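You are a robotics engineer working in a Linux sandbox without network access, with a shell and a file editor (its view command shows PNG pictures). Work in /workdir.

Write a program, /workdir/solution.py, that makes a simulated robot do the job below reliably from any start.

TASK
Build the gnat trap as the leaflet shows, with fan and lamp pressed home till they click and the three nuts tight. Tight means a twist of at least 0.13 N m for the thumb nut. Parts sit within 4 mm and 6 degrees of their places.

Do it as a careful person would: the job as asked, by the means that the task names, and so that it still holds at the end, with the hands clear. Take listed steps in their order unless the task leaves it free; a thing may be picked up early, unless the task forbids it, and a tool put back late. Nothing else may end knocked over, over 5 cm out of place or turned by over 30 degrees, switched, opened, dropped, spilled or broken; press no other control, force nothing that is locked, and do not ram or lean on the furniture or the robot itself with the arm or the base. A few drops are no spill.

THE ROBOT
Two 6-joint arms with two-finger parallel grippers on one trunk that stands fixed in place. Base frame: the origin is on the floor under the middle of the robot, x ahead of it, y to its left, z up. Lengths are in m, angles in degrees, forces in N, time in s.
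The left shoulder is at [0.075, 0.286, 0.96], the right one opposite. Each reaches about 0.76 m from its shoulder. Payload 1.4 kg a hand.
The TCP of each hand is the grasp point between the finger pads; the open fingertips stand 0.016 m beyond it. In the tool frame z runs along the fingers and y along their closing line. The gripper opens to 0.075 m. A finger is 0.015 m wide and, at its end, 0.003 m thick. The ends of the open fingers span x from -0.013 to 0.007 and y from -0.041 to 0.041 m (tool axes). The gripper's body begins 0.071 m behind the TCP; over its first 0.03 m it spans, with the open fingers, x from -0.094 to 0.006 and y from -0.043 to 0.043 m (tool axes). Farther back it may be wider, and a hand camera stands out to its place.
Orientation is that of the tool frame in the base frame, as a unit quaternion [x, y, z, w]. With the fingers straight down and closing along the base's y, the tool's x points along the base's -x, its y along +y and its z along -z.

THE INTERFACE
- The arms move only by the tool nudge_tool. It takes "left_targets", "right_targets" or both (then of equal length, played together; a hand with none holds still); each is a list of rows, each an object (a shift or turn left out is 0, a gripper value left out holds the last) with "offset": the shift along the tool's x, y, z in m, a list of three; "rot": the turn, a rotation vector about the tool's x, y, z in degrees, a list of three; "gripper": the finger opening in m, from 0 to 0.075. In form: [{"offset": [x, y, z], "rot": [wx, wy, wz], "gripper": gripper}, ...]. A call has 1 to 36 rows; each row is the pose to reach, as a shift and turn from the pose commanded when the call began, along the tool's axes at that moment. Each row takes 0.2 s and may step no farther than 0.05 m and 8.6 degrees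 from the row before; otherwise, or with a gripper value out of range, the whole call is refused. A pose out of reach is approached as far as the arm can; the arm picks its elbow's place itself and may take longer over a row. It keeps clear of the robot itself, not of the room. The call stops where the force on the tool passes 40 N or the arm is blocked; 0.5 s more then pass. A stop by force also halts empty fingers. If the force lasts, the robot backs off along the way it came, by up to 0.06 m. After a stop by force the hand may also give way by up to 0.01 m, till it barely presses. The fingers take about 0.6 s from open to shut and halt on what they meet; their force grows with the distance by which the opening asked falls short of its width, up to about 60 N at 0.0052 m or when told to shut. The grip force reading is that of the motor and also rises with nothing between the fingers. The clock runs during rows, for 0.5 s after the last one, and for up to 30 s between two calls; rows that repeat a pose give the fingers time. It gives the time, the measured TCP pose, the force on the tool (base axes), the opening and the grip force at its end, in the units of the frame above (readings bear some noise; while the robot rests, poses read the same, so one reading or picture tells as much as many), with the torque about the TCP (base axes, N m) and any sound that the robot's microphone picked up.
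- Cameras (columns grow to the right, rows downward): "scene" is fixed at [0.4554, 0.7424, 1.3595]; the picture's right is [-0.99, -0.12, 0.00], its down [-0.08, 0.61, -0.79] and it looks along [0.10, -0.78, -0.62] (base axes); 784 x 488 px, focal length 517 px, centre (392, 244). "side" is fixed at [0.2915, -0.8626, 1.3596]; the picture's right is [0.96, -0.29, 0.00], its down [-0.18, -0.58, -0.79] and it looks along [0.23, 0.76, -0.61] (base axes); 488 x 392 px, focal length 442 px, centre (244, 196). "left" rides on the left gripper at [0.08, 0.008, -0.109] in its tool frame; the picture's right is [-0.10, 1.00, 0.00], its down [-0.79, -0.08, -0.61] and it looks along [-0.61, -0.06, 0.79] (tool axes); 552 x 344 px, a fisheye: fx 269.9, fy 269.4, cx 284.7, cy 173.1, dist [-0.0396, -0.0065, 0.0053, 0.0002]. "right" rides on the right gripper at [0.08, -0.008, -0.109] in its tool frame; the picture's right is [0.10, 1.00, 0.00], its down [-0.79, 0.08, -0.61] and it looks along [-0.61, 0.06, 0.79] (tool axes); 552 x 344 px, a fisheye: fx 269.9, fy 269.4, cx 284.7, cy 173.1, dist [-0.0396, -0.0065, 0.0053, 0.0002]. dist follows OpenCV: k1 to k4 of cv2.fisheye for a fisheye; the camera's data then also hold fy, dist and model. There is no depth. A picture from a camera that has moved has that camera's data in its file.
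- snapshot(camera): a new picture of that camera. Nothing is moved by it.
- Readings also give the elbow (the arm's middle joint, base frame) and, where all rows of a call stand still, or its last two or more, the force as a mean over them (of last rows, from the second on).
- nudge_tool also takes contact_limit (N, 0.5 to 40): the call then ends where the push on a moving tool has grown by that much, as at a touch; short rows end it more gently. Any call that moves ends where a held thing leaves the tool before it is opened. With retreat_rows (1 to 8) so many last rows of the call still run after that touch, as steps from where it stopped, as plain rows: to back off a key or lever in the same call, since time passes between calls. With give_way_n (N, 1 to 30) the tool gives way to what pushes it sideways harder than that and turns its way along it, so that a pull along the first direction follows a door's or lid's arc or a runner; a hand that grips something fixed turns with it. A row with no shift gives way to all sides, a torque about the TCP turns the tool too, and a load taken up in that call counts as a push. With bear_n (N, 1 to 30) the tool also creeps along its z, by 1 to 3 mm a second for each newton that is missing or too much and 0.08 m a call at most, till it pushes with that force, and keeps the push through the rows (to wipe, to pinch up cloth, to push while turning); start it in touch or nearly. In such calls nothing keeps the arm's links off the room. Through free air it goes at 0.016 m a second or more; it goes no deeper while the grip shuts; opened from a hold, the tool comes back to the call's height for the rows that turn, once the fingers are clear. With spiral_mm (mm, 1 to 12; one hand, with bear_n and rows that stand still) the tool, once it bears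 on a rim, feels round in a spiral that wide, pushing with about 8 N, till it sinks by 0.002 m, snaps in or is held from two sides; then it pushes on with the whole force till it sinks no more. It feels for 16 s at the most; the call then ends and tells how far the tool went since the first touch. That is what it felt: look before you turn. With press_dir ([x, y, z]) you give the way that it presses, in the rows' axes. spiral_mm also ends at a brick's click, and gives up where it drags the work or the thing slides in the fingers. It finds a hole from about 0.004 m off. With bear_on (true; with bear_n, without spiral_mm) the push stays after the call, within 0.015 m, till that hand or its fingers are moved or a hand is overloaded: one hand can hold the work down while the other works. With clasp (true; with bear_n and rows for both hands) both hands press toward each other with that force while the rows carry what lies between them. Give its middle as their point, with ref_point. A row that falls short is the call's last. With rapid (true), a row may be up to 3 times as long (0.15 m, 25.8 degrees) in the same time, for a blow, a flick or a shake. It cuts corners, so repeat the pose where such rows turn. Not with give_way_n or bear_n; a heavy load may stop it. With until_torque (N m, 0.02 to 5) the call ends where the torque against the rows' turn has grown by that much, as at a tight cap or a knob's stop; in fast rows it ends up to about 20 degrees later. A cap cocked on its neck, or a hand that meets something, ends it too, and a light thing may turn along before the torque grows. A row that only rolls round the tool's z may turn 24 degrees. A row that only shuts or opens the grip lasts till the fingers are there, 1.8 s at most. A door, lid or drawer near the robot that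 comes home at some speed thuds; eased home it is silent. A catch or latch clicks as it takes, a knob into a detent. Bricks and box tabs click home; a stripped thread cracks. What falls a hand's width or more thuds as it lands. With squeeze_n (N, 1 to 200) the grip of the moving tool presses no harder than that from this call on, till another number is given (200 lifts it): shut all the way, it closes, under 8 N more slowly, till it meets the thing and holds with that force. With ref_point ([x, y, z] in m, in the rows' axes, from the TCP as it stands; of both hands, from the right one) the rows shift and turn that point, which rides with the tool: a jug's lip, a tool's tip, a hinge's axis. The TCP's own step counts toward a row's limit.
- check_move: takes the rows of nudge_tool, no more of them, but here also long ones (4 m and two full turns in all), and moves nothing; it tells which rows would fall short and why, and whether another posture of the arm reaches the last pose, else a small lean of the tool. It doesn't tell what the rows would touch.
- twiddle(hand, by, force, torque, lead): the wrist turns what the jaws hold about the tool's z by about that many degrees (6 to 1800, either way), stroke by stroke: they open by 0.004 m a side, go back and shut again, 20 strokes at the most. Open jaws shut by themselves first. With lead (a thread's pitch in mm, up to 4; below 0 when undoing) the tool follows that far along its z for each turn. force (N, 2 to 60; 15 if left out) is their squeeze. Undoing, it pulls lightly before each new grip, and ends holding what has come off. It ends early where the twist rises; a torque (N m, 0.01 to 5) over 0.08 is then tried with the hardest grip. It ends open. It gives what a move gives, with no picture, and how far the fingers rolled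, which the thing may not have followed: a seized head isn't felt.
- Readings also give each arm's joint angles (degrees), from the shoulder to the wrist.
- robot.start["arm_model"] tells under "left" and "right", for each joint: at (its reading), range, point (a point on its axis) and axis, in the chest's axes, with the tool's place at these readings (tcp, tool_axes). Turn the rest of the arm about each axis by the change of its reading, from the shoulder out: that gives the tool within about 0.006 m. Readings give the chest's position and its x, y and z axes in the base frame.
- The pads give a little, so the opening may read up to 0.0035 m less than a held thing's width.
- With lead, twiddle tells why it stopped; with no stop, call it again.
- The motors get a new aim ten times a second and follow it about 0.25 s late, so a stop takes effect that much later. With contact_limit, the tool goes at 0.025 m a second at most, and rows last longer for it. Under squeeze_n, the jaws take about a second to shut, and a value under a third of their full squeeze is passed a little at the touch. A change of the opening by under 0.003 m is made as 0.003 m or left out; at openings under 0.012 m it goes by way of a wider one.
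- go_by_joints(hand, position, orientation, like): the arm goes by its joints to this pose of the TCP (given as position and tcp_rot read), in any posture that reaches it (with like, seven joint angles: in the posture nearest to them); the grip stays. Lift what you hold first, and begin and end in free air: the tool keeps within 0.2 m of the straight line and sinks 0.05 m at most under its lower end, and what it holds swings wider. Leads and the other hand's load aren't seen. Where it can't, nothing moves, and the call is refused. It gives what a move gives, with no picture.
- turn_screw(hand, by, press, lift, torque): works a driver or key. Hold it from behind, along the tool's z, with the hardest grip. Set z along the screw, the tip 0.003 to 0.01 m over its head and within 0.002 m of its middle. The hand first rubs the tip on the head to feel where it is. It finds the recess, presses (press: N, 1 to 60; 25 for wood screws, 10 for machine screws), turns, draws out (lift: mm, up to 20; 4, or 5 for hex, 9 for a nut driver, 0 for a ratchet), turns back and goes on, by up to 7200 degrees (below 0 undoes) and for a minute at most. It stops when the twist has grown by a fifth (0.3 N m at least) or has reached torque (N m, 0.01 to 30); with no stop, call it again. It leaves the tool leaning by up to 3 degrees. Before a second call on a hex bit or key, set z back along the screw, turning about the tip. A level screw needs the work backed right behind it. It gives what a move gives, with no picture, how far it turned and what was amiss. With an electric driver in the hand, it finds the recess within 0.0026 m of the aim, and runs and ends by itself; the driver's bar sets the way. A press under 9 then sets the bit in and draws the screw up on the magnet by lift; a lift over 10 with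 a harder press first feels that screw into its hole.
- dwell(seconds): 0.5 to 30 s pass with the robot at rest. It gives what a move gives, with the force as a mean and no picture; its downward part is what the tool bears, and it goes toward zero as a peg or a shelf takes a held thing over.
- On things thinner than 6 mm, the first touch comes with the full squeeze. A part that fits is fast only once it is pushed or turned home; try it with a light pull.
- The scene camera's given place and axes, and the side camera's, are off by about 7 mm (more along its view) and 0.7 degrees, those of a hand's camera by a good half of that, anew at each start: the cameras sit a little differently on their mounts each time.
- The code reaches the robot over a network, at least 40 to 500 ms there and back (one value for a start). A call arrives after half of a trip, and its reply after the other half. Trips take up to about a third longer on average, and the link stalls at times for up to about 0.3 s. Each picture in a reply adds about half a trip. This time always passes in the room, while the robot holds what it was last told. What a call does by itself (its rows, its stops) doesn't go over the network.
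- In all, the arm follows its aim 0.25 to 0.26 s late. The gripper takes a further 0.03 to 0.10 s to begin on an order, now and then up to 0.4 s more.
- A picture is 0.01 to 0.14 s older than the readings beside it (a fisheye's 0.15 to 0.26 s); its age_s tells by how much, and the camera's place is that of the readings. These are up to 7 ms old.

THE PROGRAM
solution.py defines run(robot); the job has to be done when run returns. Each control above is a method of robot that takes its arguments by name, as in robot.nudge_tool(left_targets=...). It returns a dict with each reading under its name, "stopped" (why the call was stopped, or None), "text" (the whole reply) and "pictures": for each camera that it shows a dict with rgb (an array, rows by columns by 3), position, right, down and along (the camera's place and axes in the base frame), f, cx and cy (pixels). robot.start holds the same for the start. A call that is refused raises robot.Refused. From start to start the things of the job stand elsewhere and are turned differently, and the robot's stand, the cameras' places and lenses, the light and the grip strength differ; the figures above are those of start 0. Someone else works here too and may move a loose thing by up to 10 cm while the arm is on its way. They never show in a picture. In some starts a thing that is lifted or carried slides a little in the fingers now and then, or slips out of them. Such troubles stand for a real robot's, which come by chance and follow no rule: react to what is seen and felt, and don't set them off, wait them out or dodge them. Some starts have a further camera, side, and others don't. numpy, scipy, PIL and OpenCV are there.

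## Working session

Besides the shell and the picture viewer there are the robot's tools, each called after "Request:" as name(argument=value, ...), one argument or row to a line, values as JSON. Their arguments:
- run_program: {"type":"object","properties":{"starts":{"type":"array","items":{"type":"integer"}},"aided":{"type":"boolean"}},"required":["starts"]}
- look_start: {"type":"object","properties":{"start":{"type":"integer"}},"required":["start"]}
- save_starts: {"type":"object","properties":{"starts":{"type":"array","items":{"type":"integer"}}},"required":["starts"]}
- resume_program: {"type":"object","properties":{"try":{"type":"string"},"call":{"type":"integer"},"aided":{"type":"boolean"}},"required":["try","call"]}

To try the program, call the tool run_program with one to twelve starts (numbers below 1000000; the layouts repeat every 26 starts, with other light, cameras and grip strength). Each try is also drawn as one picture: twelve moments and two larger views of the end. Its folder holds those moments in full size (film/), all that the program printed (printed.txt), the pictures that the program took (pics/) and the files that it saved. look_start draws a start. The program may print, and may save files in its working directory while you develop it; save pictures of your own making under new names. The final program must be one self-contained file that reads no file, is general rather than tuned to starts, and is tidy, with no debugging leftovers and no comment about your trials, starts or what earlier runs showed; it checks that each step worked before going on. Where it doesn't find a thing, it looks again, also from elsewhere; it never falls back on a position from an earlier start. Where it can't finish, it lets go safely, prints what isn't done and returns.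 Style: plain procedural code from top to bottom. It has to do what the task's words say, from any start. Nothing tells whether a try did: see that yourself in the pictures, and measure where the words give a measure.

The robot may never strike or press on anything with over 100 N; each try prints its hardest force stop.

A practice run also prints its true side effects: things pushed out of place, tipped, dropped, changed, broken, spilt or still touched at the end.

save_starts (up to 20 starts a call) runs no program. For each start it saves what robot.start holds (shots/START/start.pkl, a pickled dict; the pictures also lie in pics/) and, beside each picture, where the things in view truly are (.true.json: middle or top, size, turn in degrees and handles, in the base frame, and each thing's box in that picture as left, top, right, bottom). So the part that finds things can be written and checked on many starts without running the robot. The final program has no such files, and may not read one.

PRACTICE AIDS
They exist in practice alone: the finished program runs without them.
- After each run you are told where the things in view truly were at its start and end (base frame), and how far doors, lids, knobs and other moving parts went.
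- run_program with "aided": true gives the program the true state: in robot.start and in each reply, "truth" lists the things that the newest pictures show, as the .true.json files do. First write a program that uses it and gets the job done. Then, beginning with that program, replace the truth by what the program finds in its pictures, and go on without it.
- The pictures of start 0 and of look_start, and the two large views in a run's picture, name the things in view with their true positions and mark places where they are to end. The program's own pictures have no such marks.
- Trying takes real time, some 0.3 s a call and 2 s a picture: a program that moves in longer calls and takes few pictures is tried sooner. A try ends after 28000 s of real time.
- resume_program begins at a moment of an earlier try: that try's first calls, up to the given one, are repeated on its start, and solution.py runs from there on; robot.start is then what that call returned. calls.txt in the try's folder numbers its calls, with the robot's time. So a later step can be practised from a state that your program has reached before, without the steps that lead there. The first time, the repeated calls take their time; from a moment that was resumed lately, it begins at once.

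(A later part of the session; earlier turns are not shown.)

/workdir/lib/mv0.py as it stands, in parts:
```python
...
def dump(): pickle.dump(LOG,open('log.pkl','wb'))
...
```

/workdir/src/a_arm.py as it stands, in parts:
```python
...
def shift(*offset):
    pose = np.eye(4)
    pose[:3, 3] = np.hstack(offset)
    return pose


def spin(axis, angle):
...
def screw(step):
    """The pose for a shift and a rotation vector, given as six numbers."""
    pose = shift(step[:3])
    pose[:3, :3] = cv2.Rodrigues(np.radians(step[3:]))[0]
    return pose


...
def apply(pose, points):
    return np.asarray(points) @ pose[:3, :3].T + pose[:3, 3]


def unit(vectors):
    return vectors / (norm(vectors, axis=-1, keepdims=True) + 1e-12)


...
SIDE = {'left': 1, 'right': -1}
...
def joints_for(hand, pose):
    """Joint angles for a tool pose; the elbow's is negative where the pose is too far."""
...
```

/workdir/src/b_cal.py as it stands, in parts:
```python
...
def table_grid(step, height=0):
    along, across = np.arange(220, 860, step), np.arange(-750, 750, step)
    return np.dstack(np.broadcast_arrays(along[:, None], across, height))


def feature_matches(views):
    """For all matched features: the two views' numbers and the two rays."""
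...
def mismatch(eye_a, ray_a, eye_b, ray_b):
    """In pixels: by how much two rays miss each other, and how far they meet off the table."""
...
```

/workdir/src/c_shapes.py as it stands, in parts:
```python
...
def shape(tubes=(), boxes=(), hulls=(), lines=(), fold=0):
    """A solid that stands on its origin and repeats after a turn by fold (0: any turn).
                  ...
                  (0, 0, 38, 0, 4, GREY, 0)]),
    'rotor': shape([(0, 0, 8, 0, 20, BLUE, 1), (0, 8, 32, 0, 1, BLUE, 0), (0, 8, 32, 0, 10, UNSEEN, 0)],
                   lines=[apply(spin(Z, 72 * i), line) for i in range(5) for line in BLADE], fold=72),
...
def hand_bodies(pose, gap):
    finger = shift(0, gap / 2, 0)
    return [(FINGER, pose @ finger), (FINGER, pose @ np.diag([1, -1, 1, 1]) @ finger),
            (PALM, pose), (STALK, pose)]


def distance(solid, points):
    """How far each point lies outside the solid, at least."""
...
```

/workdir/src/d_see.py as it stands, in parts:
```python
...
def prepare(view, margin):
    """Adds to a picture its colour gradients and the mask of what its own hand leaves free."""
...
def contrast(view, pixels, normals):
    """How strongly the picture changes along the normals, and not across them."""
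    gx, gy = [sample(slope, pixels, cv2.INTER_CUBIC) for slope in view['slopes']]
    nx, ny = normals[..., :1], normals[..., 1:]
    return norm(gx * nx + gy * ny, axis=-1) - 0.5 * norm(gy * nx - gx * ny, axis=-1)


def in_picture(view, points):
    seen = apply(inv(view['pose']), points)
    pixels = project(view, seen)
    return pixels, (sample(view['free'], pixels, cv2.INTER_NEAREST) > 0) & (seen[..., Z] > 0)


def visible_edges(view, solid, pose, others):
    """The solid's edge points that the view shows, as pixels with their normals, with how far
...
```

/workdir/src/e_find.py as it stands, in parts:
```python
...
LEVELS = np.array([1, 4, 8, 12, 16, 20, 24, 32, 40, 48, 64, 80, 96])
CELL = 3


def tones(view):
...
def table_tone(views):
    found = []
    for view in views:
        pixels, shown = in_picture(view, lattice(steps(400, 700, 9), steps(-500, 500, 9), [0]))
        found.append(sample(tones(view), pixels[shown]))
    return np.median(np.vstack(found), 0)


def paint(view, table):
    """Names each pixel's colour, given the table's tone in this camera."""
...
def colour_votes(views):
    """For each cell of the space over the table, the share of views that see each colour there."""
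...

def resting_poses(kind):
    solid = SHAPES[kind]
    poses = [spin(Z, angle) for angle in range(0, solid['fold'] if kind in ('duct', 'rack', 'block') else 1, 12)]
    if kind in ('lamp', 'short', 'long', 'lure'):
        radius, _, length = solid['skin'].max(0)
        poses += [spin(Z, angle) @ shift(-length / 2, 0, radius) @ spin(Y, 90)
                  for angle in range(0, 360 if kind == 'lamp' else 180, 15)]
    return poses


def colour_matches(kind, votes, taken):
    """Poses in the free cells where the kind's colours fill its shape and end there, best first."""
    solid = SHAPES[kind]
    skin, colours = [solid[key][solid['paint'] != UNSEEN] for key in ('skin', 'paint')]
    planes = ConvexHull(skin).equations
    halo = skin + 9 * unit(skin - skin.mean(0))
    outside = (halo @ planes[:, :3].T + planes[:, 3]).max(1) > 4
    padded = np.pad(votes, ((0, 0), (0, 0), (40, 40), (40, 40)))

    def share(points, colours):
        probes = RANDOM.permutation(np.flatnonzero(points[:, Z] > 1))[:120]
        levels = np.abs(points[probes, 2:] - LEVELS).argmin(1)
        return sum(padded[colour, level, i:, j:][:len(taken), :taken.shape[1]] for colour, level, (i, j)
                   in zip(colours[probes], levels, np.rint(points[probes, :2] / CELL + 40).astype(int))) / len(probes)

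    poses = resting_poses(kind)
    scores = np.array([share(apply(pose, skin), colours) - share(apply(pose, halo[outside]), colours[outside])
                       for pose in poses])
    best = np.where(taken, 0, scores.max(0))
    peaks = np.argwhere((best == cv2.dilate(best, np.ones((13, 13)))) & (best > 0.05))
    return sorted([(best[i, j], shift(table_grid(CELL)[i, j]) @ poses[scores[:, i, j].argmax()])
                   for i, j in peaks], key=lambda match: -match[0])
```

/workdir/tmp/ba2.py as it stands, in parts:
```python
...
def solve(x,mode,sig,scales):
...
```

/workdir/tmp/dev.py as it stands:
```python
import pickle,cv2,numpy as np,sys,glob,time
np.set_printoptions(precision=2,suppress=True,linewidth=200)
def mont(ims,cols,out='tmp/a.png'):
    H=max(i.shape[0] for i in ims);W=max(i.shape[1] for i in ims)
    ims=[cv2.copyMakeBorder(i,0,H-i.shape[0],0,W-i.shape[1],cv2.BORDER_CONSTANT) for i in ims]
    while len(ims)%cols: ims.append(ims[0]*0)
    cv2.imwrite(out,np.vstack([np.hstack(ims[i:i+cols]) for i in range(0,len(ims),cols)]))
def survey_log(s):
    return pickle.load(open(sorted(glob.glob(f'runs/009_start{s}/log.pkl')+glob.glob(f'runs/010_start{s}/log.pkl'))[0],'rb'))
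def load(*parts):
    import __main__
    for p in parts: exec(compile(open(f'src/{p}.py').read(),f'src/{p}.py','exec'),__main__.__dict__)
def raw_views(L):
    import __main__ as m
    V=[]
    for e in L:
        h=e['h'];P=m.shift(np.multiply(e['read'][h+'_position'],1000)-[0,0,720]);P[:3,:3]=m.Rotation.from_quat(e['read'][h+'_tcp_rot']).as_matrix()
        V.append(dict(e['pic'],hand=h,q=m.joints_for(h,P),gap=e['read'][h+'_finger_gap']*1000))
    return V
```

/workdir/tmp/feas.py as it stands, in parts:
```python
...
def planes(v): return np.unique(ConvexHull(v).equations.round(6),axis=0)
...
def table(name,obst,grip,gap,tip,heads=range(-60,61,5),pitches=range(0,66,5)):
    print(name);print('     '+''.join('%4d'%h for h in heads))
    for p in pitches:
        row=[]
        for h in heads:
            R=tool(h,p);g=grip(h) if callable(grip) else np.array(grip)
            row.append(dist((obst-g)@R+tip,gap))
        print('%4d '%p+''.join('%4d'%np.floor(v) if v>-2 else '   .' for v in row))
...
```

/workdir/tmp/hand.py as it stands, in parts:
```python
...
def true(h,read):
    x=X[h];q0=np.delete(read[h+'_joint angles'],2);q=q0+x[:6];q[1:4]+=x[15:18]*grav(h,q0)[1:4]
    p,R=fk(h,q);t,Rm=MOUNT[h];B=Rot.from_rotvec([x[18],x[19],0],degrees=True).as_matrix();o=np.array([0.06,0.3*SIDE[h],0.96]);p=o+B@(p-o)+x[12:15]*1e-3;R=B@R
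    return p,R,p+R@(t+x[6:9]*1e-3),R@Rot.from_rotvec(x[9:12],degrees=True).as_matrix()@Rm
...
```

View /workdir/tmp/a.png

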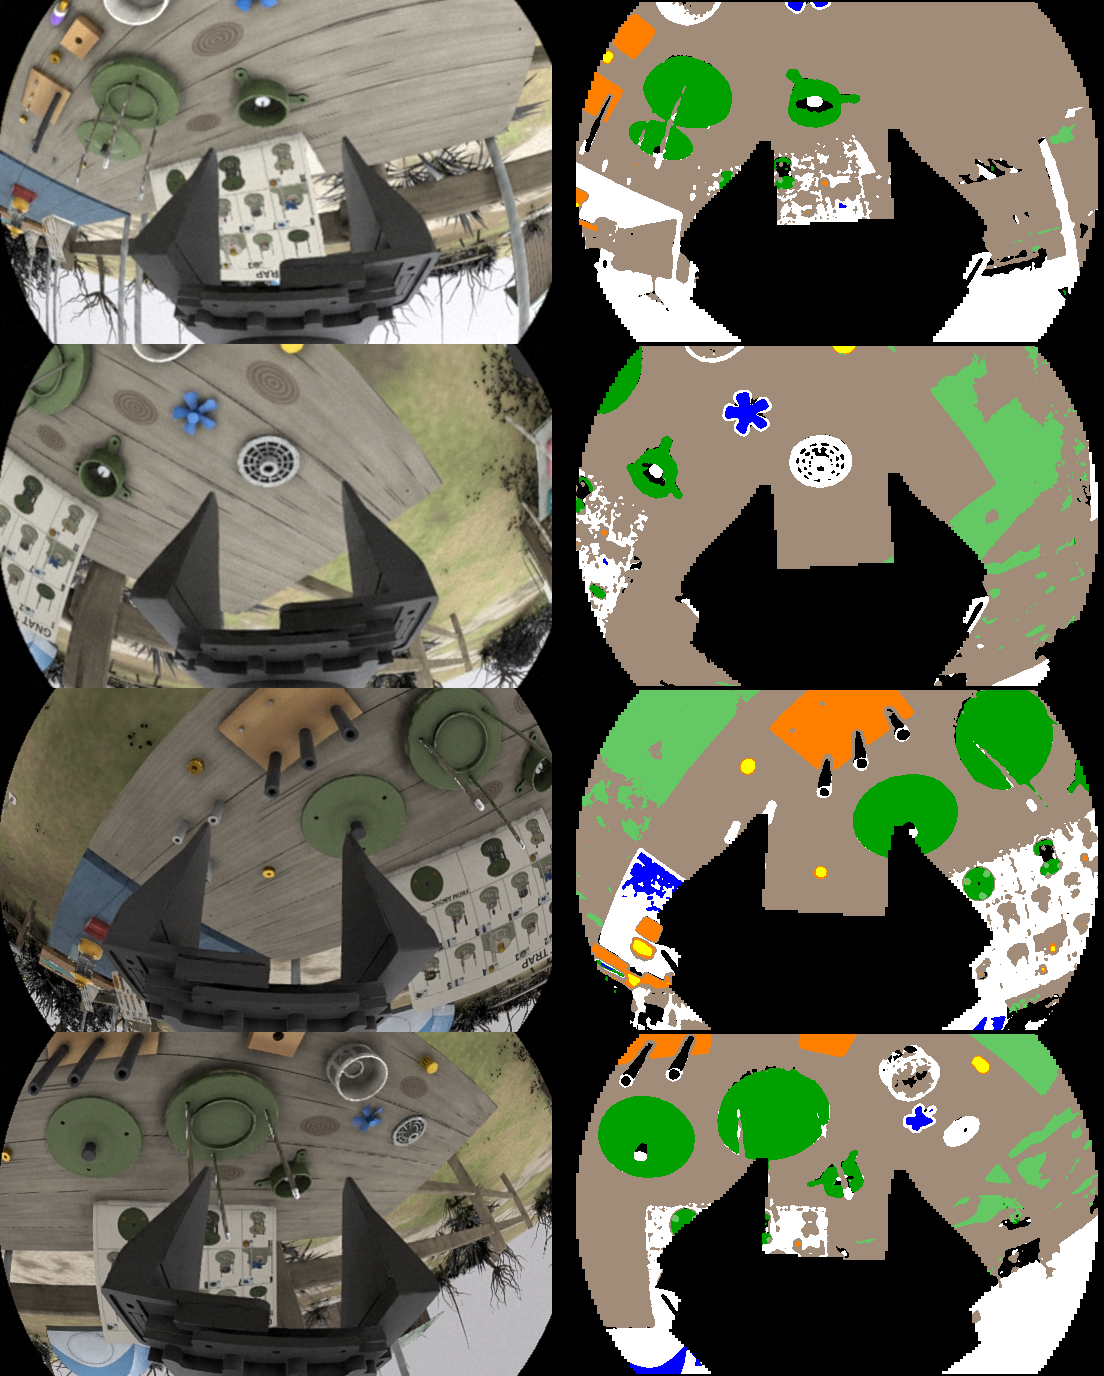

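```bash
cd /workdir; python3 - <<'E'
s=open('src/e_find.py').read()
a=s.index('def resting_poses');b=s.index('def colour_matches')
s=s[:a]+'''def postures(kind):
    """The ways in which the kind may rest on the table, each as a list of turned poses."""
    solid = SHAPES[kind]
    ways = [[spin(Z, angle) for angle in range(0, solid['fold'] if kind in ('duct', 'rack', 'block') else 1, 12)]]
    if kind in ('lamp', 'short', 'long', 'lure'):
        radius, _, length = solid['skin'].max(0)
        ways.append([spin(Z, angle) @ shift(-length / 2, 0, radius) @ spin(Y, 90)
                     for angle in range(0, 360 if kind == 'lamp' else 180, 15)])
    return ways


'''+s[b:]
s=s.replace('def colour_matches(kind, votes, taken)','def colour_matches(kind, poses, votes, taken)').replace("    poses = resting_poses(kind)\n","")
s+='''

def resting_spread(pose, slide, turn):
    """The covariance, about its own axes, of a thing that may have slid and turned on the table."""
    axes = np.kron(np.eye(2), pose[:3, :3])
    tilt = 0.05 if pose[Z, Z] > 0.9 else 1.5
    return axes.T @ np.diag([slide, slide, 0.2 + tilt / 2, tilt, tilt, turn]) ** 2 @ axes


def settle(kind, pose, views, others):
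    """Brings a rough pose onto the edges in the views; also gives the share that found an edge."""
    solid = SHAPES[kind]
    views = sorted([view for view in views if in_picture(view, apply(pose, solid['skin'][::7]))[1].mean() > 0.3],
                   key=lambda view: norm((view['pose'] - pose)[:3, 3]))[:6]

    def sharpness(turned):
        return np.mean(np.tanh(np.hstack([[0]] + [contrast(view, *visible_edges(view, solid, turned, others)[:2])
                                                  for view in views]).clip(0) / 0.35))

    for slide in (8, 2, 1):
        if slide == 2 and kind in ('base', 'roof', 'rotor'):
            pose = max((pose @ spin(Z, angle) for angle in range(0, solid['fold'], 3)), key=sharpness)
        spread = resting_spread(pose, slide, 1 + slide)
        matrix, vector, support, count = fit(solid, pose, spread, views, others)
        pose = pose @ screw(spread @ np.linalg.solve(np.eye(6) + matrix @ spread, vector))
    return pose, support * count / (count + 10)


def search(kinds, views, known):
    """Finds things of these kinds beside the known ones, which are given as (kind, pose)."""
    votes, cells, found = colour_votes(views), table_grid(CELL), []
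    for size in range(len(SIZES)):
        there = known + found
        bodies = [(SHAPES[kind], pose) for kind, pose in there]
        taken = np.zeros(cells.shape[:2], np.uint8)
        for kind, pose in there:
            if kind != 'rack':
                corners = (apply(pose, SHAPES[kind]['skin']) - cells[0, 0])[:, 1::-1] / CELL
                cv2.fillConvexPoly(taken, cv2.convexHull(np.int32(np.rint(corners))), 1)
        choices = []
        for kind in set(kinds) & set(SIZES[size]):
            for poses in postures(kind):
                for score, pose in colour_matches(kind, poses, votes, taken)[:kinds.count(kind) + 3]:
                    if any(distance(SHAPES['rack'], apply(inv(rack), pose[None, :3, 3]))[0] < 1
                           for other, rack in there if other == 'rack'):
                        pose = shift(0, 0, 10) @ pose
                    pose, support = settle(kind, pose, views, bodies)
                    choices.append((support + score / 3, kind, pose, support, score))
        for score, kind, pose, *more in sorted(choices, key=lambda choice: -choice[0]):
            middle = apply(pose, SHAPES[kind]['skin'].mean(0))
            apart = all(norm(apply(place, SHAPES[other]['skin'].mean(0)) - middle) > 15 + 25 * (size < 2)
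                        for other, place in found if other != 'rack')
            ok = score > 0.55 and apart and [other for other, _ in found].count(kind) < kinds.count(kind)
            if ok:
                found.append((kind, pose))
            if apart: DBG.append((ok, kind, pose, *more))
    return found


SIZES = [('base', 'roof', 'duct', 'rack'), ('block', 'grid', 'cup', 'rotor'), ('lamp', 'lure', 'nut', 'long', 'short')]
KINDS = [kind for size in SIZES for kind in size] + ['nut', 'long', 'short'] * 2
'''
open('src/e_find.py','w').write(s)
E
cat >> tmp/dev.py <<'E'
NAMES={'gnat trap base':'base','catch cup':'cup','scent lure':'lure','fan duct':'duct','lamp grid':'grid','rain roof':'roof','short spacer':'short','long spacer':'long','fan rotor':'rotor','violet lamp':'lamp','thumb nut':'nut'}
def cal_views(s):
    V,x,C,truth=pickle.load(open(f'tmp/cal{s}.pkl','rb'))
    for v in V:
        e=x[:31] if v['hand']=='left' else x[31:]
        v['own']=hand_bodies(v['pose']@inv(CAMERA[v['hand']]@screw(e[MOUNT])),v['gap'])[:3]; prepare(v,2)
    for h in SIDE:
        t=table_tone([v for v in V if v['hand']==h])
        for v in V:
            if v['hand']==h: paint(v,t)
    return V,x,C,truth
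E
cat > tmp/t.py <<'E'
exec(open('tmp/dev.py').read()); load('a_arm','b_cal','c_shapes','d_see','e_find')
for s in map(int,sys.argv[1:]):
    V,x,C,truth=cal_views(s);DBG=[];t0=time.time()
    F=search(KINDS,V,[])
    pickle.dump(F,open(f'tmp/found{s}.pkl','wb'))
    mid=lambda k,P:apply(P,[15.8*(k=='duct')*0,0,SHAPES[k]['skin'][:,2].max()/2])[:2]
    miss=[(NAMES[t['name']],np.int32(np.multiply(t['centre'][:2],1000)).tolist(),t['tilt']) for t in truth if not any(k==NAMES[t['name']] and norm(mid(k,P)-np.multiply(t['centre'][:2],1000))<38 and (P[2,2]<.5)==(t['tilt']>45) for k,P in F)]
    print(s,len(F),'miss',miss,round(time.time()-t0))
    print('  weak',sorted([(round(float(a+b/3),2),k,round(float(b),2)) for ok,k,P,a,b in DBG if ok])[:4])
    print('  false',sorted([(round(float(a+b/3),2),k,round(float(b),2),*P[:2,3].astype(int).tolist()) for ok,k,P,a,b in DBG if not ok])[::-1][:3])
E
export OMP_NUM_THREADS=1; (python3 tmp/t.py 0 1 2 3 4 5 > tmp/o1 2>&1 &  python3 tmp/t.py 6 7 8 9 10 11 > tmp/o2 2>&1; wait); cat tmp/o1 tmp/o2
```

```text
0 19 miss [] 21
  weak [(0.79, 'lamp', 0.44), (0.86, 'duct', 0.52), (0.87, 'rotor', 0.49), (0.88, 'long', 0.22)]
  false [(0.64, 'short', 0.43, 836, -100), (0.63, 'long', 0.22, 460, -739), (0.58, 'short', 0.32, 841, 104)]
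1 19 miss [] 22
  weak [(0.79, 'lamp', 0.41), (0.82, 'rotor', 0.37), (0.86, 'duct', 0.52), (0.88, 'cup', 0.43)]
  false [(0.61, 'short', 0.4, 780, 285), (0.57, 'short', 0.37, 576, 140), (0.56, 'cup', 0.31, 702, 433)]
2 19 miss [] 20
  weak [(0.87, 'lamp', 0.46), (0.89, 'long', 0.24), (0.89, 'rotor', 0.47), (0.91, 'long', 0.22)]
  false [(0.67, 'short', 0.37, 288, -531), (0.58, 'short', 0.33, 317, -266), (0.52, 'long', 0.21, 253, 312)]
3 19 miss [] 20
  weak [(0.79, 'lamp', 0.43), (0.81, 'long', 0.2), (0.84, 'rotor', 0.4), (0.85, 'long', 0.25)]
  false [(0.67, 'short', 0.4, 746, 86), (0.56, 'short', 0.41, 850, -307), (0.55, 'lamp', 0.21, 342, -465)]
4 19 miss [] 21
  weak [(0.8, 'rotor', 0.4), (0.82, 'lamp', 0.46), (0.87, 'long', 0.23), (0.88, 'base', 0.55)]
  false [(0.57, 'short', 0.41, 785, 168), (0.54, 'short', 0.41, 833, 44), (0.53, 'short', 0.42, 707, -725)]
5 19 miss [] 22
  weak [(0.79, 'long', 0.26), (0.84, 'lamp', 0.37), (0.88, 'rotor', 0.39), (0.92, 'base', 0.54)]
  false [(0.65, 'long', 0.2, 338, -652), (0.64, 'short', 0.41, 766, 273), (0.6, 'short', 0.4, 796, 146)]
6 19 miss [] 19
  weak [(0.75, 'lamp', 0.41), (0.81, 'long', 0.25), (0.85, 'short', 0.51), (0.86, 'base', 0.58)]
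  false [(0.53, 'short', 0.37, 231, 396), (0.53, 'short', 0.35, 315, -261), (0.51, 'short', 0.38, 368, -636)]
7 18 miss [('long', [409, -264], 0)] 20
  weak [(0.82, 'lamp', 0.45), (0.83, 'long', 0.18), (0.86, 'long', 0.21), (0.87, 'rotor', 0.48)]
  false [(0.57, 'short', 0.51, 849, 90), (0.53, 'short', 0.42, 520, -499), (0.53, 'long', 0.18, 823, 612)]
8 17 miss [('long', [399, -313], 0), ('long', [399, -363], 0)] 20
  weak [(0.8, 'lamp', 0.44), (0.84, 'short', 0.54), (0.88, 'base', 0.54), (0.89, 'long', 0.25)]
  false [(0.57, 'nut', 0.28, 305, 75), (0.54, 'short', 0.48, 402, -600), (0.53, 'long', 0.29, 244, 334)]
9 17 miss [('short', [368, -306], 0), ('short', [373, -226], 0)] 20
  weak [(0.81, 'lamp', 0.42), (0.87, 'long', 0.25), (0.88, 'long', 0.23), (0.88, 'rotor', 0.5)]
  false [(0.54, 'nut', 0.18, 398, -152), (0.49, 'block', 0.37, 409, -256), (0.47, 'short', 0.34, 879, -423)]
10 19 miss [] 20
  weak [(0.84, 'long', 0.27), (0.88, 'lamp', 0.49), (0.91, 'long', 0.25), (0.91, 'rotor', 0.43)]
  false [(0.59, 'nut', 0.3, 287, -109), (0.56, 'short', 0.38, 871, 82), (0.53, 'long', 0.28, 757, 656)]
11 18 miss [('rotor', [471, 298], 0)] 21
  weak [(0.83, 'lamp', 0.42), (0.91, 'long', 0.26), (0.92, 'base', 0.52), (0.93, 'cup', 0.31)]
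  false [(0.65, 'short', 0.43, 841, 110), (0.64, 'short', 0.37, 563, -340), (0.63, 'short', 0.41, 842, -270)]
```

```bash
cd /workdir; python3 - <<'E'
s=open('src/e_find.py').read()
s=s.replace("""    halo = skin + 9 * unit(skin - skin.mean(0))
    outside = (halo @ planes[:, :3].T + planes[:, 3]).max(1) > 4
""","""    depth = skin @ planes[:, :3].T + planes[:, 3] + RANDOM.normal(0, 0.01, (len(skin), len(planes)))
    halo, outside = skin + 9 * planes[depth.argmax(1), :3], depth.max(1) > -3
""")
open('src/e_find.py','w').write(s)
E
cat > tmp/t2.py <<'E'
exec(open('tmp/dev.py').read()); load('a_arm','b_cal','c_shapes','d_see','e_find')
PAL=np.array([(120,140,160),(0,160,0),(255,255,255),(0,0,0),(0,255,255),(0,128,255),(255,0,0),(255,0,160),(100,200,100)],np.uint8)
ims=[]
for s,p,k in ((8,(399,-330,40),'long'),(9,(368,-270,30),'short'),(11,(471,298,10),'rotor')):
    V,x,C,truth=cal_views(s);DBG=[]
    F=search(KINDS,V,[])
    print([(ok,kk,P[:3,3].round(),round(P[2,2]),round(float(a),2),round(float(b),2)) for ok,kk,P,a,b in DBG if kk==k or norm(P[:2,3]-p[:2])<60])
    vs=[v for v in V if in_picture(v,np.array([p],float))[1][0]][:7]
    row=[[],[]]
    for v in vs:
        c=tuple(in_picture(v,np.array([p],float))[0][0])
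        row[0].append(cv2.getRectSubPix(v['rgb'][...,::-1].copy(),(150,150),c));row[1].append(cv2.getRectSubPix(PAL[v['colours']]*v['free'][...,None],(150,150),c))
    for r in row: ims+=r+[r[0]*0]*(7-len(r))
mont(ims,7)
E
python3 tmp/t2.py
```

```text
[(True, 'rack', array([ 365., -378.,   -1.]), 1, 0.79, 0.25), (np.False_, 'rack', array([ 388., -356.,   -1.]), 1, 0.41, 0.2), (np.False_, 'rack', array([ 388., -356.,   -1.]), 1, 0.41, 0.18), (True, 'long', array([ 393., -429.,   10.]), 1, 0.8, 0.36), (True, 'long', array([ 397., -329.,   10.]), 1, 0.8, 0.36), (True, 'long', array([ 395., -379.,   10.]), 1, 0.81, 0.3), (False, 'long', array([242., 289.,   8.]), 0, 0.47, 0.38), (False, 'long', array([847., 487.,   6.]), 0, 0.52, 0.18), (False, 'long', array([229., 300.,   0.]), 1, 0.39, 0.49), (np.False_, 'long', array([ 248., -401.,    3.]), 0, 0.42, 0.2), (np.False_, 'long', array([246., 337.,   0.]), 1, 0.35, 0.29), (np.False_, 'long', array([ 788., -229.,    8.]), 0, 0.33, 0.26), (np.False_, 'long', array([218., 381.,  -0.]), 1, 0.28, 0.33), (np.False_, 'long', array([240., 323.,   7.]), 0, 0.28, 0.27), (np.False_, 'long', array([ 387., -379.,   16.]), 0, 0.31, 0.15)]
[(np.False_, 'rack', array([ 375., -328.,    0.]), 1, 0.27, 0.29), (np.False_, 'rack', array([ 363., -256.,   -0.]), 1, 0.28, 0.22), (np.False_, 'block', array([ 401., -257.,    0.]), 1, 0.32, 0.33), (True, 'short', array([ 381., -429.,   -0.]), 1, 0.84, 0.57), (True, 'long', array([ 424., -261.,   -0.]), 1, 0.61, 0.36), (np.False_, 'short', array([ 867., -409.,   10.]), 0, 0.39, 0.31), (np.False_, 'short', array([ 867., -301.,    9.]), 0, 0.37, 0.34), (np.False_, 'short', array([ 844., -411.,   -0.]), 1, 0.32, 0.36), (np.False_, 'short', array([ 851., -172.,   -0.]), 1, 0.3, 0.38), (np.False_, 'short',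 array([857., -33.,   0.]), 1, 0.32, 0.32), (np.False_, 'short', array([423., 375.,  -0.]), 1, 0.28, 0.29), (np.False_, 'short', array([867., -89.,   0.]), 1, 0.25, 0.34), (np.False_, 'short', array([ 856., -364.,    9.]), 0, 0.26, 0.32), (np.False_, 'short', array([ 881., -367.,    9.]), 0, 0.26, 0.31), (np.False_, 'short', array([ 848., -186.,    8.]), 0, 0.21, 0.37), (np.False_, 'short', array([845., -93.,   5.]), 0, 0.21, 0.31)]
[(True, 'rotor', array([467., 301.,  -1.]), 1, 0.69, 0.63), (np.False_, 'rotor', array([ 644., -745.,    0.]), 1, 0.43, 0.12), (np.False_, 'rotor', array([ 514., -747.,    0.]), 1, 0.38, 0.22), (np.False_, 'rotor', array([ 700., -756.,   -0.]), 1, 0.38, 0.11)]
```

View /workdir/tmp/a.png

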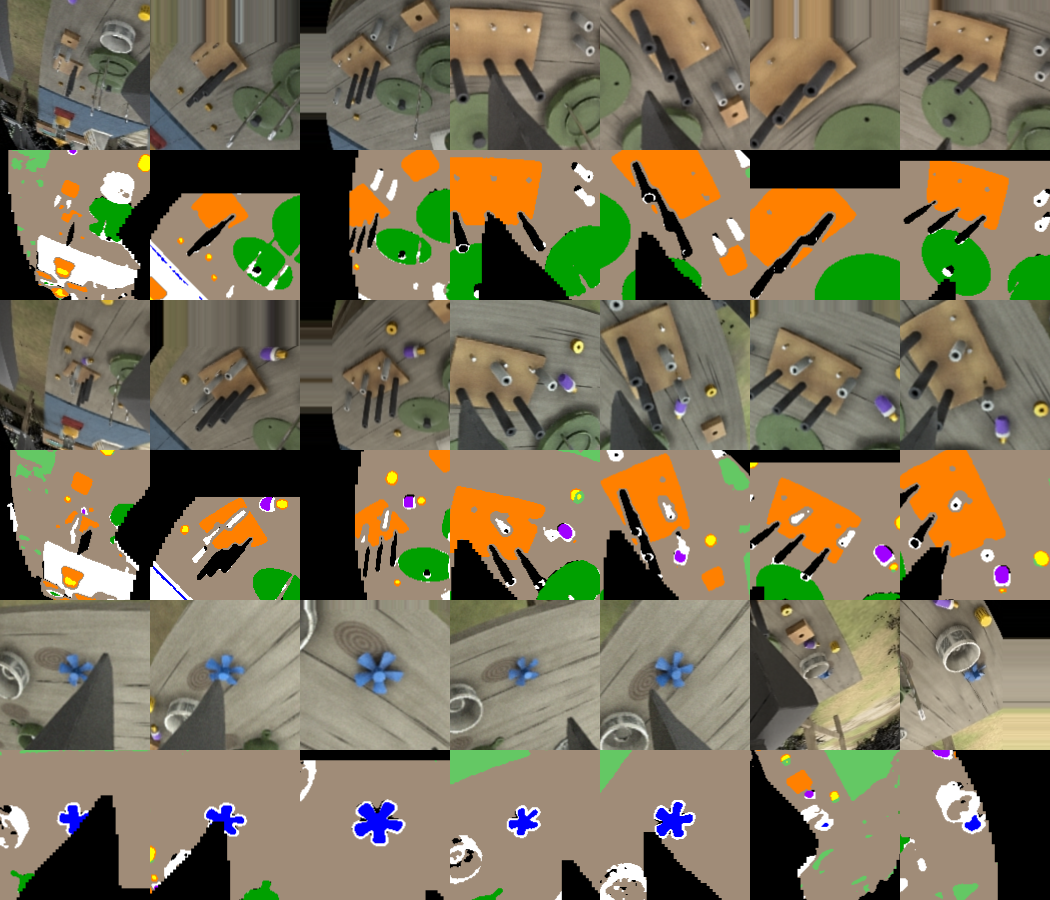

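```bash
cd /workdir; python3 - <<'E'
s=open('src/e_find.py').read()
s=s.replace("""    halo, outside = skin + 9 * planes[depth.argmax(1), :3], depth.max(1) > -3
""","""    normals = planes[depth.argmax(1), :3]
""")
s=s.replace("""    scores = np.array([share(apply(pose, skin), colours) - share(apply(pose, halo[outside]), colours[outside])
                       for pose in poses])
""","""    def score(pose):
        sides = (depth.max(1) > -3) & (np.abs(normals @ pose[Z, :3]) < 0.7)
        return share(apply(pose, skin), colours) - share(apply(pose, skin + 9 * normals)[sides], colours[sides])

    scores = np.array([score(pose) for pose in poses])
""")
s=s.replace("""                    if any(distance(SHAPES['rack'], apply(inv(rack), pose[None, :3, 3]))[0] < 1
                           for other, rack in there if other == 'rack'):
                        pose = shift(0, 0, 10) @ pose
                    pose, support = settle(kind, pose, views, bodies)
                    choices.append((support + score / 3, kind, pose, support, score))
""","""                    off_rack = min([(np.abs(apply(inv(rack), pose[:3, 3])[:2]) - RACK).max()
                                    for other, rack in there if other == 'rack'], default=99)
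                    for lift in [0] * int(off_rack > -9) + [10] * int(off_rack < 9):
                        place, support = settle(kind, shift(0, 0, lift) @ pose, views, bodies)
                        choices.append((support + score / 3, kind, place, support, score))
""").replace("CELL = 3\n","CELL = 3\nRACK = (52, 75)\n")
open('src/e_find.py','w').write(s)
E
export OMP_NUM_THREADS=1; (python3 tmp/t.py 0 1 2 3 4 5 > tmp/o1 2>&1 &  python3 tmp/t.py 6 7 8 9 10 11 > tmp/o2 2>&1; wait); cat tmp/o1 tmp/o2
```

```text
Traceback (most recent call last):
  File "/workdir/tmp/t.py", line 4, in <module>
    F=search(KINDS,V,[])
  File "src/e_find.py", line 124, in search
    for score, pose in colour_matches(kind, poses, votes, taken)[:kinds.count(kind) + 3]:
                       ~~~~~~~~~~~~~~^^^^^^^^^^^^^^^^^^^^^^^^^^^
  File "src/e_find.py", line 77, in colour_matches
    scores = np.array([score(pose) for pose in poses])
                       ~~~~~^^^^^^
  File "src/e_find.py", line 75, in score
    return share(apply(pose, skin), colours) - share(apply(pose, skin + 9 * normals)[sides], colours[sides])
                                               ~~~~~^^^^^^^^^^^^^^^^^^^^^^^^^^^^^^^^^^^^^^^^^^^^^^^^^^^^^^^^
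  File "src/e_find.py", line 70, in share
    return sum(padded[colour, level, i:, j:][:len(taken), :taken.shape[1]] for colour, level, (i, j)
           ~~~~~~~~~~~~~~~~~~~~~~~~~~~~~~~~~~~~~~~~~~~~~~~~~~~~~~~~~~~~~~~~~~~~~~~~~~~~~~~~~~~~~~~~~
ZeroDivisionError: division by zero
Traceback (most recent call last):
  File "/workdir/tmp/t.py", line 4, in <module>
    F=search(KINDS,V,[])
  File "src/e_find.py", line 124, in search
    for score, pose in colour_matches(kind, poses, votes, taken)[:kinds.count(kind) + 3]:
                       ~~~~~~~~~~~~~~^^^^^^^^^^^^^^^^^^^^^^^^^^^
  File "src/e_find.py", line 77, in colour_matches
    scores = np.array([score(pose) for pose in poses])
                       ~~~~~^^^^^^
  File "src/e_find.py", line 75, in score
    return share(apply(pose, skin), colours) - share(apply(pose, skin + 9 * normals)[sides], colours[sides])
                                               ~~~~~^^^^^^^^^^^^^^^^^^^^^^^^^^^^^^^^^^^^^^^^^^^^^^^^^^^^^^^^
  File "src/e_find.py", line 70, in share
    return sum(padded[colour, level, i:, j:][:len(taken), :taken.shape[1]] for colour, level, (i, j)
           ~~~~~~~~~~~~~~~~~~~~~~~~~~~~~~~~~~~~~~~~~~~~~~~~~~~~~~~~~~~~~~~~~~~~~~~~~~~~~~~~~~~~~~~~~
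ZeroDivisionError: division by zero
```

```bash
cd /workdir; python3 - <<'E'
s=open('src/e_find.py').read()
a=s.index("    planes = ConvexHull(skin)");b=s.index("    padded = np.pad(votes")
s=s[:a]+s[b:]
a=s.index("        sides = (depth.max");b=s.index("    scores = np.array([score")
s=s[:a]+"""        points = apply(pose, skin)
        edges = ConvexHull(points[:, :2]).equations
        depth = points[:, :2] @ edges[:, :2].T + edges[:, 2]
        halo, rim = points + edges[depth.argmax(1)] * [9, 9, 0], depth.max(1) > -2
        return share(points, colours) - share(halo[rim], colours[rim])

"""+s[b:]
open('src/e_find.py','w').write(s)
E
export OMP_NUM_THREADS=1; (python3 tmp/t.py 0 1 2 3 4 5 > tmp/o1 2>&1 &  python3 tmp/t.py 6 7 8 9 10 11 > tmp/o2 2>&1; wait); cat tmp/o1 tmp/o2
```

```text
Traceback (most recent call last):
  File "/workdir/tmp/t.py", line 4, in <module>
    F=search(KINDS,V,[])
  File "src/e_find.py", line 124, in search
    for score, pose in colour_matches(kind, poses, votes, taken)[:kinds.count(kind) + 3]:
                       ~~~~~~~~~~~~~~^^^^^^^^^^^^^^^^^^^^^^^^^^^
  File "src/e_find.py", line 77, in colour_matches
    scores = np.array([score(pose) for pose in poses])
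                       ~~~~~^^^^^^
  File "src/e_find.py", line 75, in score
    return share(points, colours) - share(halo[rim], colours[rim])
                                    ~~~~~^^^^^^^^^^^^^^^^^^^^^^^^^
  File "src/e_find.py", line 67, in share
    return sum(padded[colour, level, i:, j:][:len(taken), :taken.shape[1]] for colour, level, (i, j)
           ~~~~~~~~~~~~~~~~~~~~~~~~~~~~~~~~~~~~~~~~~~~~~~~~~~~~~~~~~~~~~~~~~~~~~~~~~~~~~~~~~~~~~~~~~
ZeroDivisionError: division by zero
Traceback (most recent call last):
  File "/workdir/tmp/t.py", line 4, in <module>
    F=search(KINDS,V,[])
  File "src/e_find.py", line 124, in search
    for score, pose in colour_matches(kind, poses, votes, taken)[:kinds.count(kind) + 3]:
                       ~~~~~~~~~~~~~~^^^^^^^^^^^^^^^^^^^^^^^^^^^
  File "src/e_find.py", line 77, in colour_matches
    scores = np.array([score(pose) for pose in poses])
                       ~~~~~^^^^^^
  File "src/e_find.py", line 75, in score
    return share(points, colours) - share(halo[rim], colours[rim])
                                    ~~~~~^^^^^^^^^^^^^^^^^^^^^^^^^
  File "src/e_find.py", line 67, in share
    return sum(padded[colour, level, i:, j:][:len(taken), :taken.shape[1]] for colour, level, (i, j)
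           ~~~~~~~~~~~~~~~~~~~~~~~~~~~~~~~~~~~~~~~~~~~~~~~~~~~~~~~~~~~~~~~~~~~~~~~~~~~~~~~~~~~~~~~~~
ZeroDivisionError: division by zero
```

```bash
cd /workdir; sed -i 's/(0, 8, 32, 0, 1, BLUE, 0)/(0, 8, 28, 4, 6, BLUE, 0)/' src/c_shapes.py
export OMP_NUM_THREADS=1; (python3 tmp/t.py 0 1 2 3 4 5 > tmp/o1 2>&1 &  python3 tmp/t.py 6 7 8 9 10 11 > tmp/o2 2>&1; wait); cat tmp/o1 tmp/o2 | tail -40
```

```text
0 19 miss [] 21
  weak [(0.83, 'lamp', 0.56), (0.88, 'duct', 0.56), (0.91, 'long', 0.34), (0.92, 'rotor', 0.73)]
  false [(0.7, 'short', 0.62, 836, -100), (0.61, 'short', 0.42, 483, -407), (0.6, 'short', 0.62, 830, -161)]
1 19 miss [] 21
  weak [(0.82, 'lamp', 0.52), (0.89, 'cup', 0.46), (0.9, 'duct', 0.66), (0.92, 'base', 0.64)]
  false [(0.55, 'short', 0.54, 865, 335), (0.54, 'short', 0.49, 777, 329), (0.54, 'block', 0.37, 420, -141)]
2 19 miss [] 21
  weak [(0.89, 'lamp', 0.54), (0.93, 'long', 0.35), (0.95, 'nut', 0.58), (0.96, 'long', 0.36)]
  false [(0.61, 'short', 0.44, 289, -538), (0.57, 'short', 0.5, 739, 52), (0.56, 'long', 0.3, 814, 584)]
3 19 miss [] 21
  weak [(0.81, 'lamp', 0.53), (0.85, 'long', 0.33), (0.89, 'long', 0.38), (0.91, 'base', 0.7)]
  false [(0.6, 'short', 0.5, 852, -315), (0.58, 'short', 0.42, 683, -269), (0.56, 'lamp', 0.26, 342, -465)]
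4 19 miss [] 21
  weak [(0.85, 'lamp', 0.57), (0.88, 'long', 0.3), (0.92, 'base', 0.68), (0.92, 'short', 0.56)]
  false [(0.62, 'short', 0.43, 806, -196), (0.59, 'short', 0.44, 788, 212), (0.54, 'lamp', 0.26, 324, 17)]
5 19 miss [] 21
  weak [(0.87, 'lamp', 0.47), (0.94, 'short', 0.48), (0.95, 'base', 0.63), (0.95, 'long', 0.3)]
  false [(0.6, 'short', 0.45, 683, -734), (0.56, 'short', 0.52, 761, 306), (0.56, 'short', 0.44, 856, 313)]
6 19 miss [] 19
  weak [(0.79, 'lamp', 0.51), (0.82, 'long', 0.29), (0.87, 'duct', 0.62), (0.87, 'short', 0.55)]
  false [(0.65, 'short', 0.43, 728, 58), (0.58, 'short', 0.43, 345, -644), (0.55, 'short', 0.44, 334, -260)]
7 19 miss [] 22
  weak [(0.86, 'lamp', 0.58), (0.88, 'long', 0.32), (0.89, 'short', 0.47), (0.9, 'long', 0.31)]
  false [(0.62, 'long', 0.21, 417, -748), (0.61, 'short', 0.61, 849, 90), (0.61, 'short', 0.45, 840, 3)]
8 19 miss [] 20
  weak [(0.83, 'lamp', 0.52), (0.91, 'short', 0.61), (0.92, 'long', 0.33), (0.92, 'long', 0.38)]
  false [(0.63, 'long', 0.54, 265, 296), (0.63, 'long', 0.26, 407, -454), (0.62, 'short', 0.63, 389, -596)]
9 18 miss [('short', [368, -306], 0), ('short', [373, -226], 0)] 22
  weak [(0.56, 'short', 0.46), (0.83, 'lamp', 0.48), (0.91, 'long', 0.35), (0.93, 'long', 0.38)]
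  false [(0.62, 'long', 0.2, 499, -751), (0.55, 'short', 0.37, 879, -411), (0.54, 'nut', 0.2, 398, -152)]
10 19 miss [] 20
  weak [(0.9, 'long', 0.43), (0.92, 'lamp', 0.56), (0.95, 'short', 0.55), (0.96, 'cup', 0.37)]
  false [(0.65, 'nut', 0.34, 288, -108), (0.59, 'long', 0.25, 240, 312), (0.55, 'short', 0.39, 705, -288)]
11 19 miss [('short', [538, -319], 0)] 21
  weak [(0.69, 'short', 0.5), (0.86, 'duct', 0.59), (0.86, 'lamp', 0.51), (0.93, 'cup', 0.32)]
  false [(0.68, 'short', 0.61, 841, -271), (0.68, 'short', 0.49, 837, -230), (0.67, 'short', 0.51, 843, -62)]
```

```bash
cd /workdir; cat > tmp/t2.py <<'E'
exec(open('tmp/dev.py').read()); load('a_arm','b_cal','c_shapes','d_see','e_find')
def leaflet(views,M):
    first, second, ray_a, ray_b = M
    poses=np.array([v['pose'] for v in views])
    ea,eb=poses[first,:3,3],poses[second,:3,3]
    a,b=np.einsum('nij,nj->ni',poses[first,:3,:3],ray_a),np.einsum('nij,nj->ni',poses[second,:3,:3],ray_b)
    n=np.cross(a,b)
    P=ea+a*((np.cross(eb-ea,b)*n).sum(1)/(n*n).sum(1))[:,None]
    P=P[(np.abs(mismatch(ea,a,eb,b)[:len(a)])<1)&(norm(n,axis=1)>.15)&(np.abs(P-[850,0,170])<[200,650,150]).all(1)]
    T=RANDOM.choice(P,(500,3));N=unit(np.cross(T[:,1]-T[:,0],T[:,2]-T[:,0]))
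    I=(np.abs(np.einsum('tpi,ti->tp',P-T[:,:1],N))<3)&(np.abs(np.abs(N[:,2:])-.55)<.25)
    k=I.sum(1).argmax();Q=P[I[k]];N=N[k]*np.sign(N[k,2])
    return P,Q,N
for s in map(int,sys.argv[1:]):
    V,x,C,truth=cal_views(s);M=feature_matches(V)
    P,Q,N=leaflet(V,M)
    u=unit(np.cross([0,0,1],N));w=np.cross(N,u);c=Q.mean(0);c=c-w*c[2]/w[2]
    F=pickle.load(open(f'tmp/found{s}.pkl','rb'))
    h=unit(N*[1,1,0]);lo,hi=np.percentile((Q-c)@u,[0,100])
    near=min((round(float(((apply(p,SHAPES[k]['skin'])-c)@h+1000*((((apply(p,SHAPES[k]['skin'])-c)@u)<lo-40)|(((apply(p,SHAPES[k]['skin'])-c)@u)>hi+40))).min())),k) for k,p in F)
    print(s,len(P),len(Q),N,c.round(),round(lo),round(hi),round(((Q-c)@w).max()),near)
E
export OMP_NUM_THREADS=1; (python3 tmp/t2.py 0 1 2 3 4 5 > tmp/o1 2>&1 &  python3 tmp/t2.py 6 7 8 9 10 11 > tmp/o2 2>&1; wait); cat tmp/o1 tmp/o2 | tail -40
python3 - <<'E'
import json,glob,numpy as np
R=[]
for s in range(26):
    for f in glob.glob(f'/workdir/shots/{s}/pics/*.true.json'):
        for t in json.load(open(f))['things']:
            x,y,_=t['centre'];R.append((round(np.hypot(x-.06,abs(y)-.3),3),x,y,t['name'],s))
R=sorted(set(R));print(R[-12:]);print(min(r[1] for r in R),max(r[1] for r in R),min(r[2] for r in R),max(r[2] for r in R))
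E
```

```text
0 655 538 [-0.86  0.06  0.51] [819.  -7.   0.] -138 253 279 (68, 'roof')
1 842 621 [-0.86  0.    0.5 ] [774. 105.   0.] -218 171 299 (119, 'duct')
2 890 774 [-0.86  0.03  0.51] [733. -85.   0.] -135 270 289 (50, 'roof')
3 846 725 [-0.86  0.14  0.5 ] [716. -44.   0.] -172 203 292 (32, 'base')
4 1105 955 [-0.87  0.02  0.5 ] [779. -11.   0.] -217 172 289 (29, 'duct')
5 748 651 [-0.86  0.09  0.5 ] [737.  98.   0.] -221 184 302 (33, 'roof')
6 937 768 [-0.87 -0.03  0.5 ] [726. -78.   0.] -132 246 295 (121, 'roof')
7 929 822 [-0.86 -0.02  0.5 ] [662.  52.   0.] -191 200 304 (43, 'nut')
8 740 610 [-0.86  0.03  0.5 ] [ 749. -190.    0.] -155 262 297 (71, 'duct')
9 801 683 [-0.86  0.09  0.5 ] [ 732. -122.    0.] -133 264 297 (-53, 'short')
10 878 738 [-0.86  0.    0.5 ] [701. -48.  -0.] -159 230 280 (38, 'base')
11 978 792 [-0.86 -0.01  0.5 ] [831. -27.  -0.] -167 224 285 (-23, 'short')
[(np.float64(0.652), 0.703, -0.195, 'rain roof', 18), (np.float64(0.657), 0.658, 0.028, 'fan duct', 20), (np.float64(0.668), 0.671, -0.03, 'short spacer', 18), (np.float64(0.674), 0.708, 0.113, 'fan duct', 0), (np.float64(0.678), 0.737, -0.335, 'short spacer', 14), (np.float64(0.682), 0.742, 0.275, 'lamp grid', 14), (np.float64(0.701), 0.76, 0.332, 'lamp grid', 16), (np.float64(0.702), 0.747, 0.445, 'lamp grid', 1), (np.float64(0.71), 0.765, 0.213, 'lamp grid', 25), (np.float64(0.711), 0.734, -0.075, 'thumb nut', 11), (np.float64(0.727), 0.766, 0.126, 'violet lamp', 18), (np.float64(0.733), 0.788, 0.389, 'lamp grid', 11)]
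0.27 0.788 -0.626 0.498
```

```bash
cd /workdir; cat > tmp/t2.py <<'E'
exec(open('tmp/dev.py').read()); load('a_arm','b_cal')
import matplotlib; matplotlib.use('Agg'); import matplotlib.pyplot as plt
R=[]
for s in range(12):
    L,_=survey_log(s);V=raw_views(L)
    for i in range(1,len(L)):
        if L[i]['h']!=L[i-1]['h']: continue
        h=L[i]['h'];a=joints_for(h,L[i]['aim']);p=joints_for(h,L[i-1]['aim'])
        R.append(np.r_[s,h=='left',a-p,V[i]['q']-a])
R=np.array(R)
fig,ax=plt.subplots(2,3,figsize=(12,6))
for j in range(6):
    ax.flat[j].scatter(R[:,2+j],R[:,8+j],c=R[:,0],s=8,cmap='tab20');ax.flat[j].grid()
plt.tight_layout();plt.savefig('tmp/a.png',dpi=80)
E
python3 tmp/t2.py; ls runs/009_start0/film
```

```text
00_0s.png
01_7s.png
02_21s.png
03_27s.png
04_35s.png
05_43s.png
06_54s.png
07_62s.png
08_67s.png
09_76s.png
10_89s.png
11_89s.pngTraceback (most recent call last):
  File "/workdir/tmp/t2.py", line 2, in <module>
    import matplotlib; matplotlib.use('Agg'); import matplotlib.pyplot as plt
    ^^^^^^^^^^^^^^^^^
ModuleNotFoundError: No module named 'matplotlib'
```

```bash
cd /workdir; cat > tmp/t2.py <<'E'
exec(open('tmp/dev.py').read()); load('a_arm','b_cal')
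for s in range(0,12,2):
    L,_=survey_log(s);V=raw_views(L);R=[]
    for i in range(1,len(L)):
        if L[i]['h']!=L[i-1]['h']: continue
        h=L[i]['h'];a=joints_for(h,L[i]['aim']);p=joints_for(h,L[i-1]['aim'])
        R.append(np.r_[h=='left',a-p,V[i]['q']-a])
    R=np.array(R)
    for h in (1,0):
        r=R[R[:,0]==h];o=[]
        for j in range(6):
            m=np.abs(r[:,1+j])>1.5;A=np.c_[-np.sign(r[m,1+j]),np.ones(m.sum())];c=np.linalg.lstsq(A,r[m,7+j],rcond=None)[0]
            o.append('%5.2f %5.2f ±%.2f'%(*c,np.std(A@c-r[m,7+j])))
        print(s,h,' | '.join(o))
ims=[cv2.imread(f) for f in sorted(glob.glob('runs/009_start0/film/*'))]
print(ims[0].shape);mont([ims[2],ims[3],ims[7],ims[8]],2)
E
python3 tmp/t2.py
```

```text
0 1  0.08 -0.03 ±0.10 |  0.08 -0.12 ±0.14 |  0.11  0.17 ±0.19 |  0.12 -0.10 ±0.09 |  0.26 -0.04 ±0.10 |  0.20 -0.05 ±0.12
0 0  0.05 -0.01 ±0.10 |  0.01  0.13 ±0.15 | -0.15 -0.25 ±0.30 |  0.08  0.15 ±0.16 |  0.19 -0.02 ±0.12 |  0.21 -0.01 ±0.12
2 1  0.08 -0.05 ±0.09 |  0.09 -0.14 ±0.11 |  0.09  0.29 ±0.14 |  0.11 -0.15 ±0.14 |  0.16 -0.07 ±0.10 |  0.19 -0.08 ±0.10
2 0  0.09  0.09 ±0.05 |  0.06  0.04 ±0.09 |  0.09 -0.05 ±0.16 |  0.04 -0.03 ±0.16 |  0.21 -0.03 ±0.04 |  0.30 -0.01 ±0.15
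4 1  0.13 -0.03 ±0.13 |  0.04 -0.12 ±0.15 |  0.04  0.19 ±0.20 |  0.18 -0.12 ±0.16 |  0.18 -0.12 ±0.16 |  0.28 -0.05 ±0.21
4 0  0.05  0.13 ±0.10 |  0.07  0.05 ±0.14 |  0.01 -0.05 ±0.12 |  0.04 -0.04 ±0.18 |  0.10  0.17 ±0.14 |  0.13 -0.03 ±0.12
6 1  0.08 -0.03 ±0.07 |  0.22 -0.05 ±0.13 |  0.22  0.20 ±0.17 |  0.08 -0.13 ±0.24 |  0.12 -0.11 ±0.12 |  0.23  0.08 ±0.19
6 0  0.03 -0.03 ±0.07 |  0.11  0.02 ±0.09 |  0.07  0.00 ±0.10 |  0.06  0.08 ±0.13 |  0.18 -0.02 ±0.11 |  0.23  0.06 ±0.11
8 1  0.02  0.02 ±0.07 |  0.06 -0.09 ±0.11 | -0.00  0.17 ±0.18 | -0.00 -0.05 ±0.14 |  0.18  0.08 ±0.05 |  0.16  0.03 ±0.10
8 0  0.09  0.07 ±0.05 |  0.04 -0.04 ±0.17 | -0.05  0.13 ±0.23 |  0.05 -0.16 ±0.15 |  0.18  0.01 ±0.12 |  0.21 -0.04 ±0.08
10 1 -0.01 -0.13 ±0.09 | -0.01  0.18 ±0.12 | -0.18 -0.12 ±0.34 | -0.10  0.02 ±0.15 |  0.22 -0.03 ±0.13 |  0.16  0.01 ±0.19
10 0 -0.02 -0.03 ±0.09 |  0.09  0.03 ±0.18 |  0.13 -0.09 ±0.35 |  0.23  0.12 ±0.33 |  0.12 -0.04 ±0.07 |  0.16 -0.01 ±0.09
(400, 640, 3)
```

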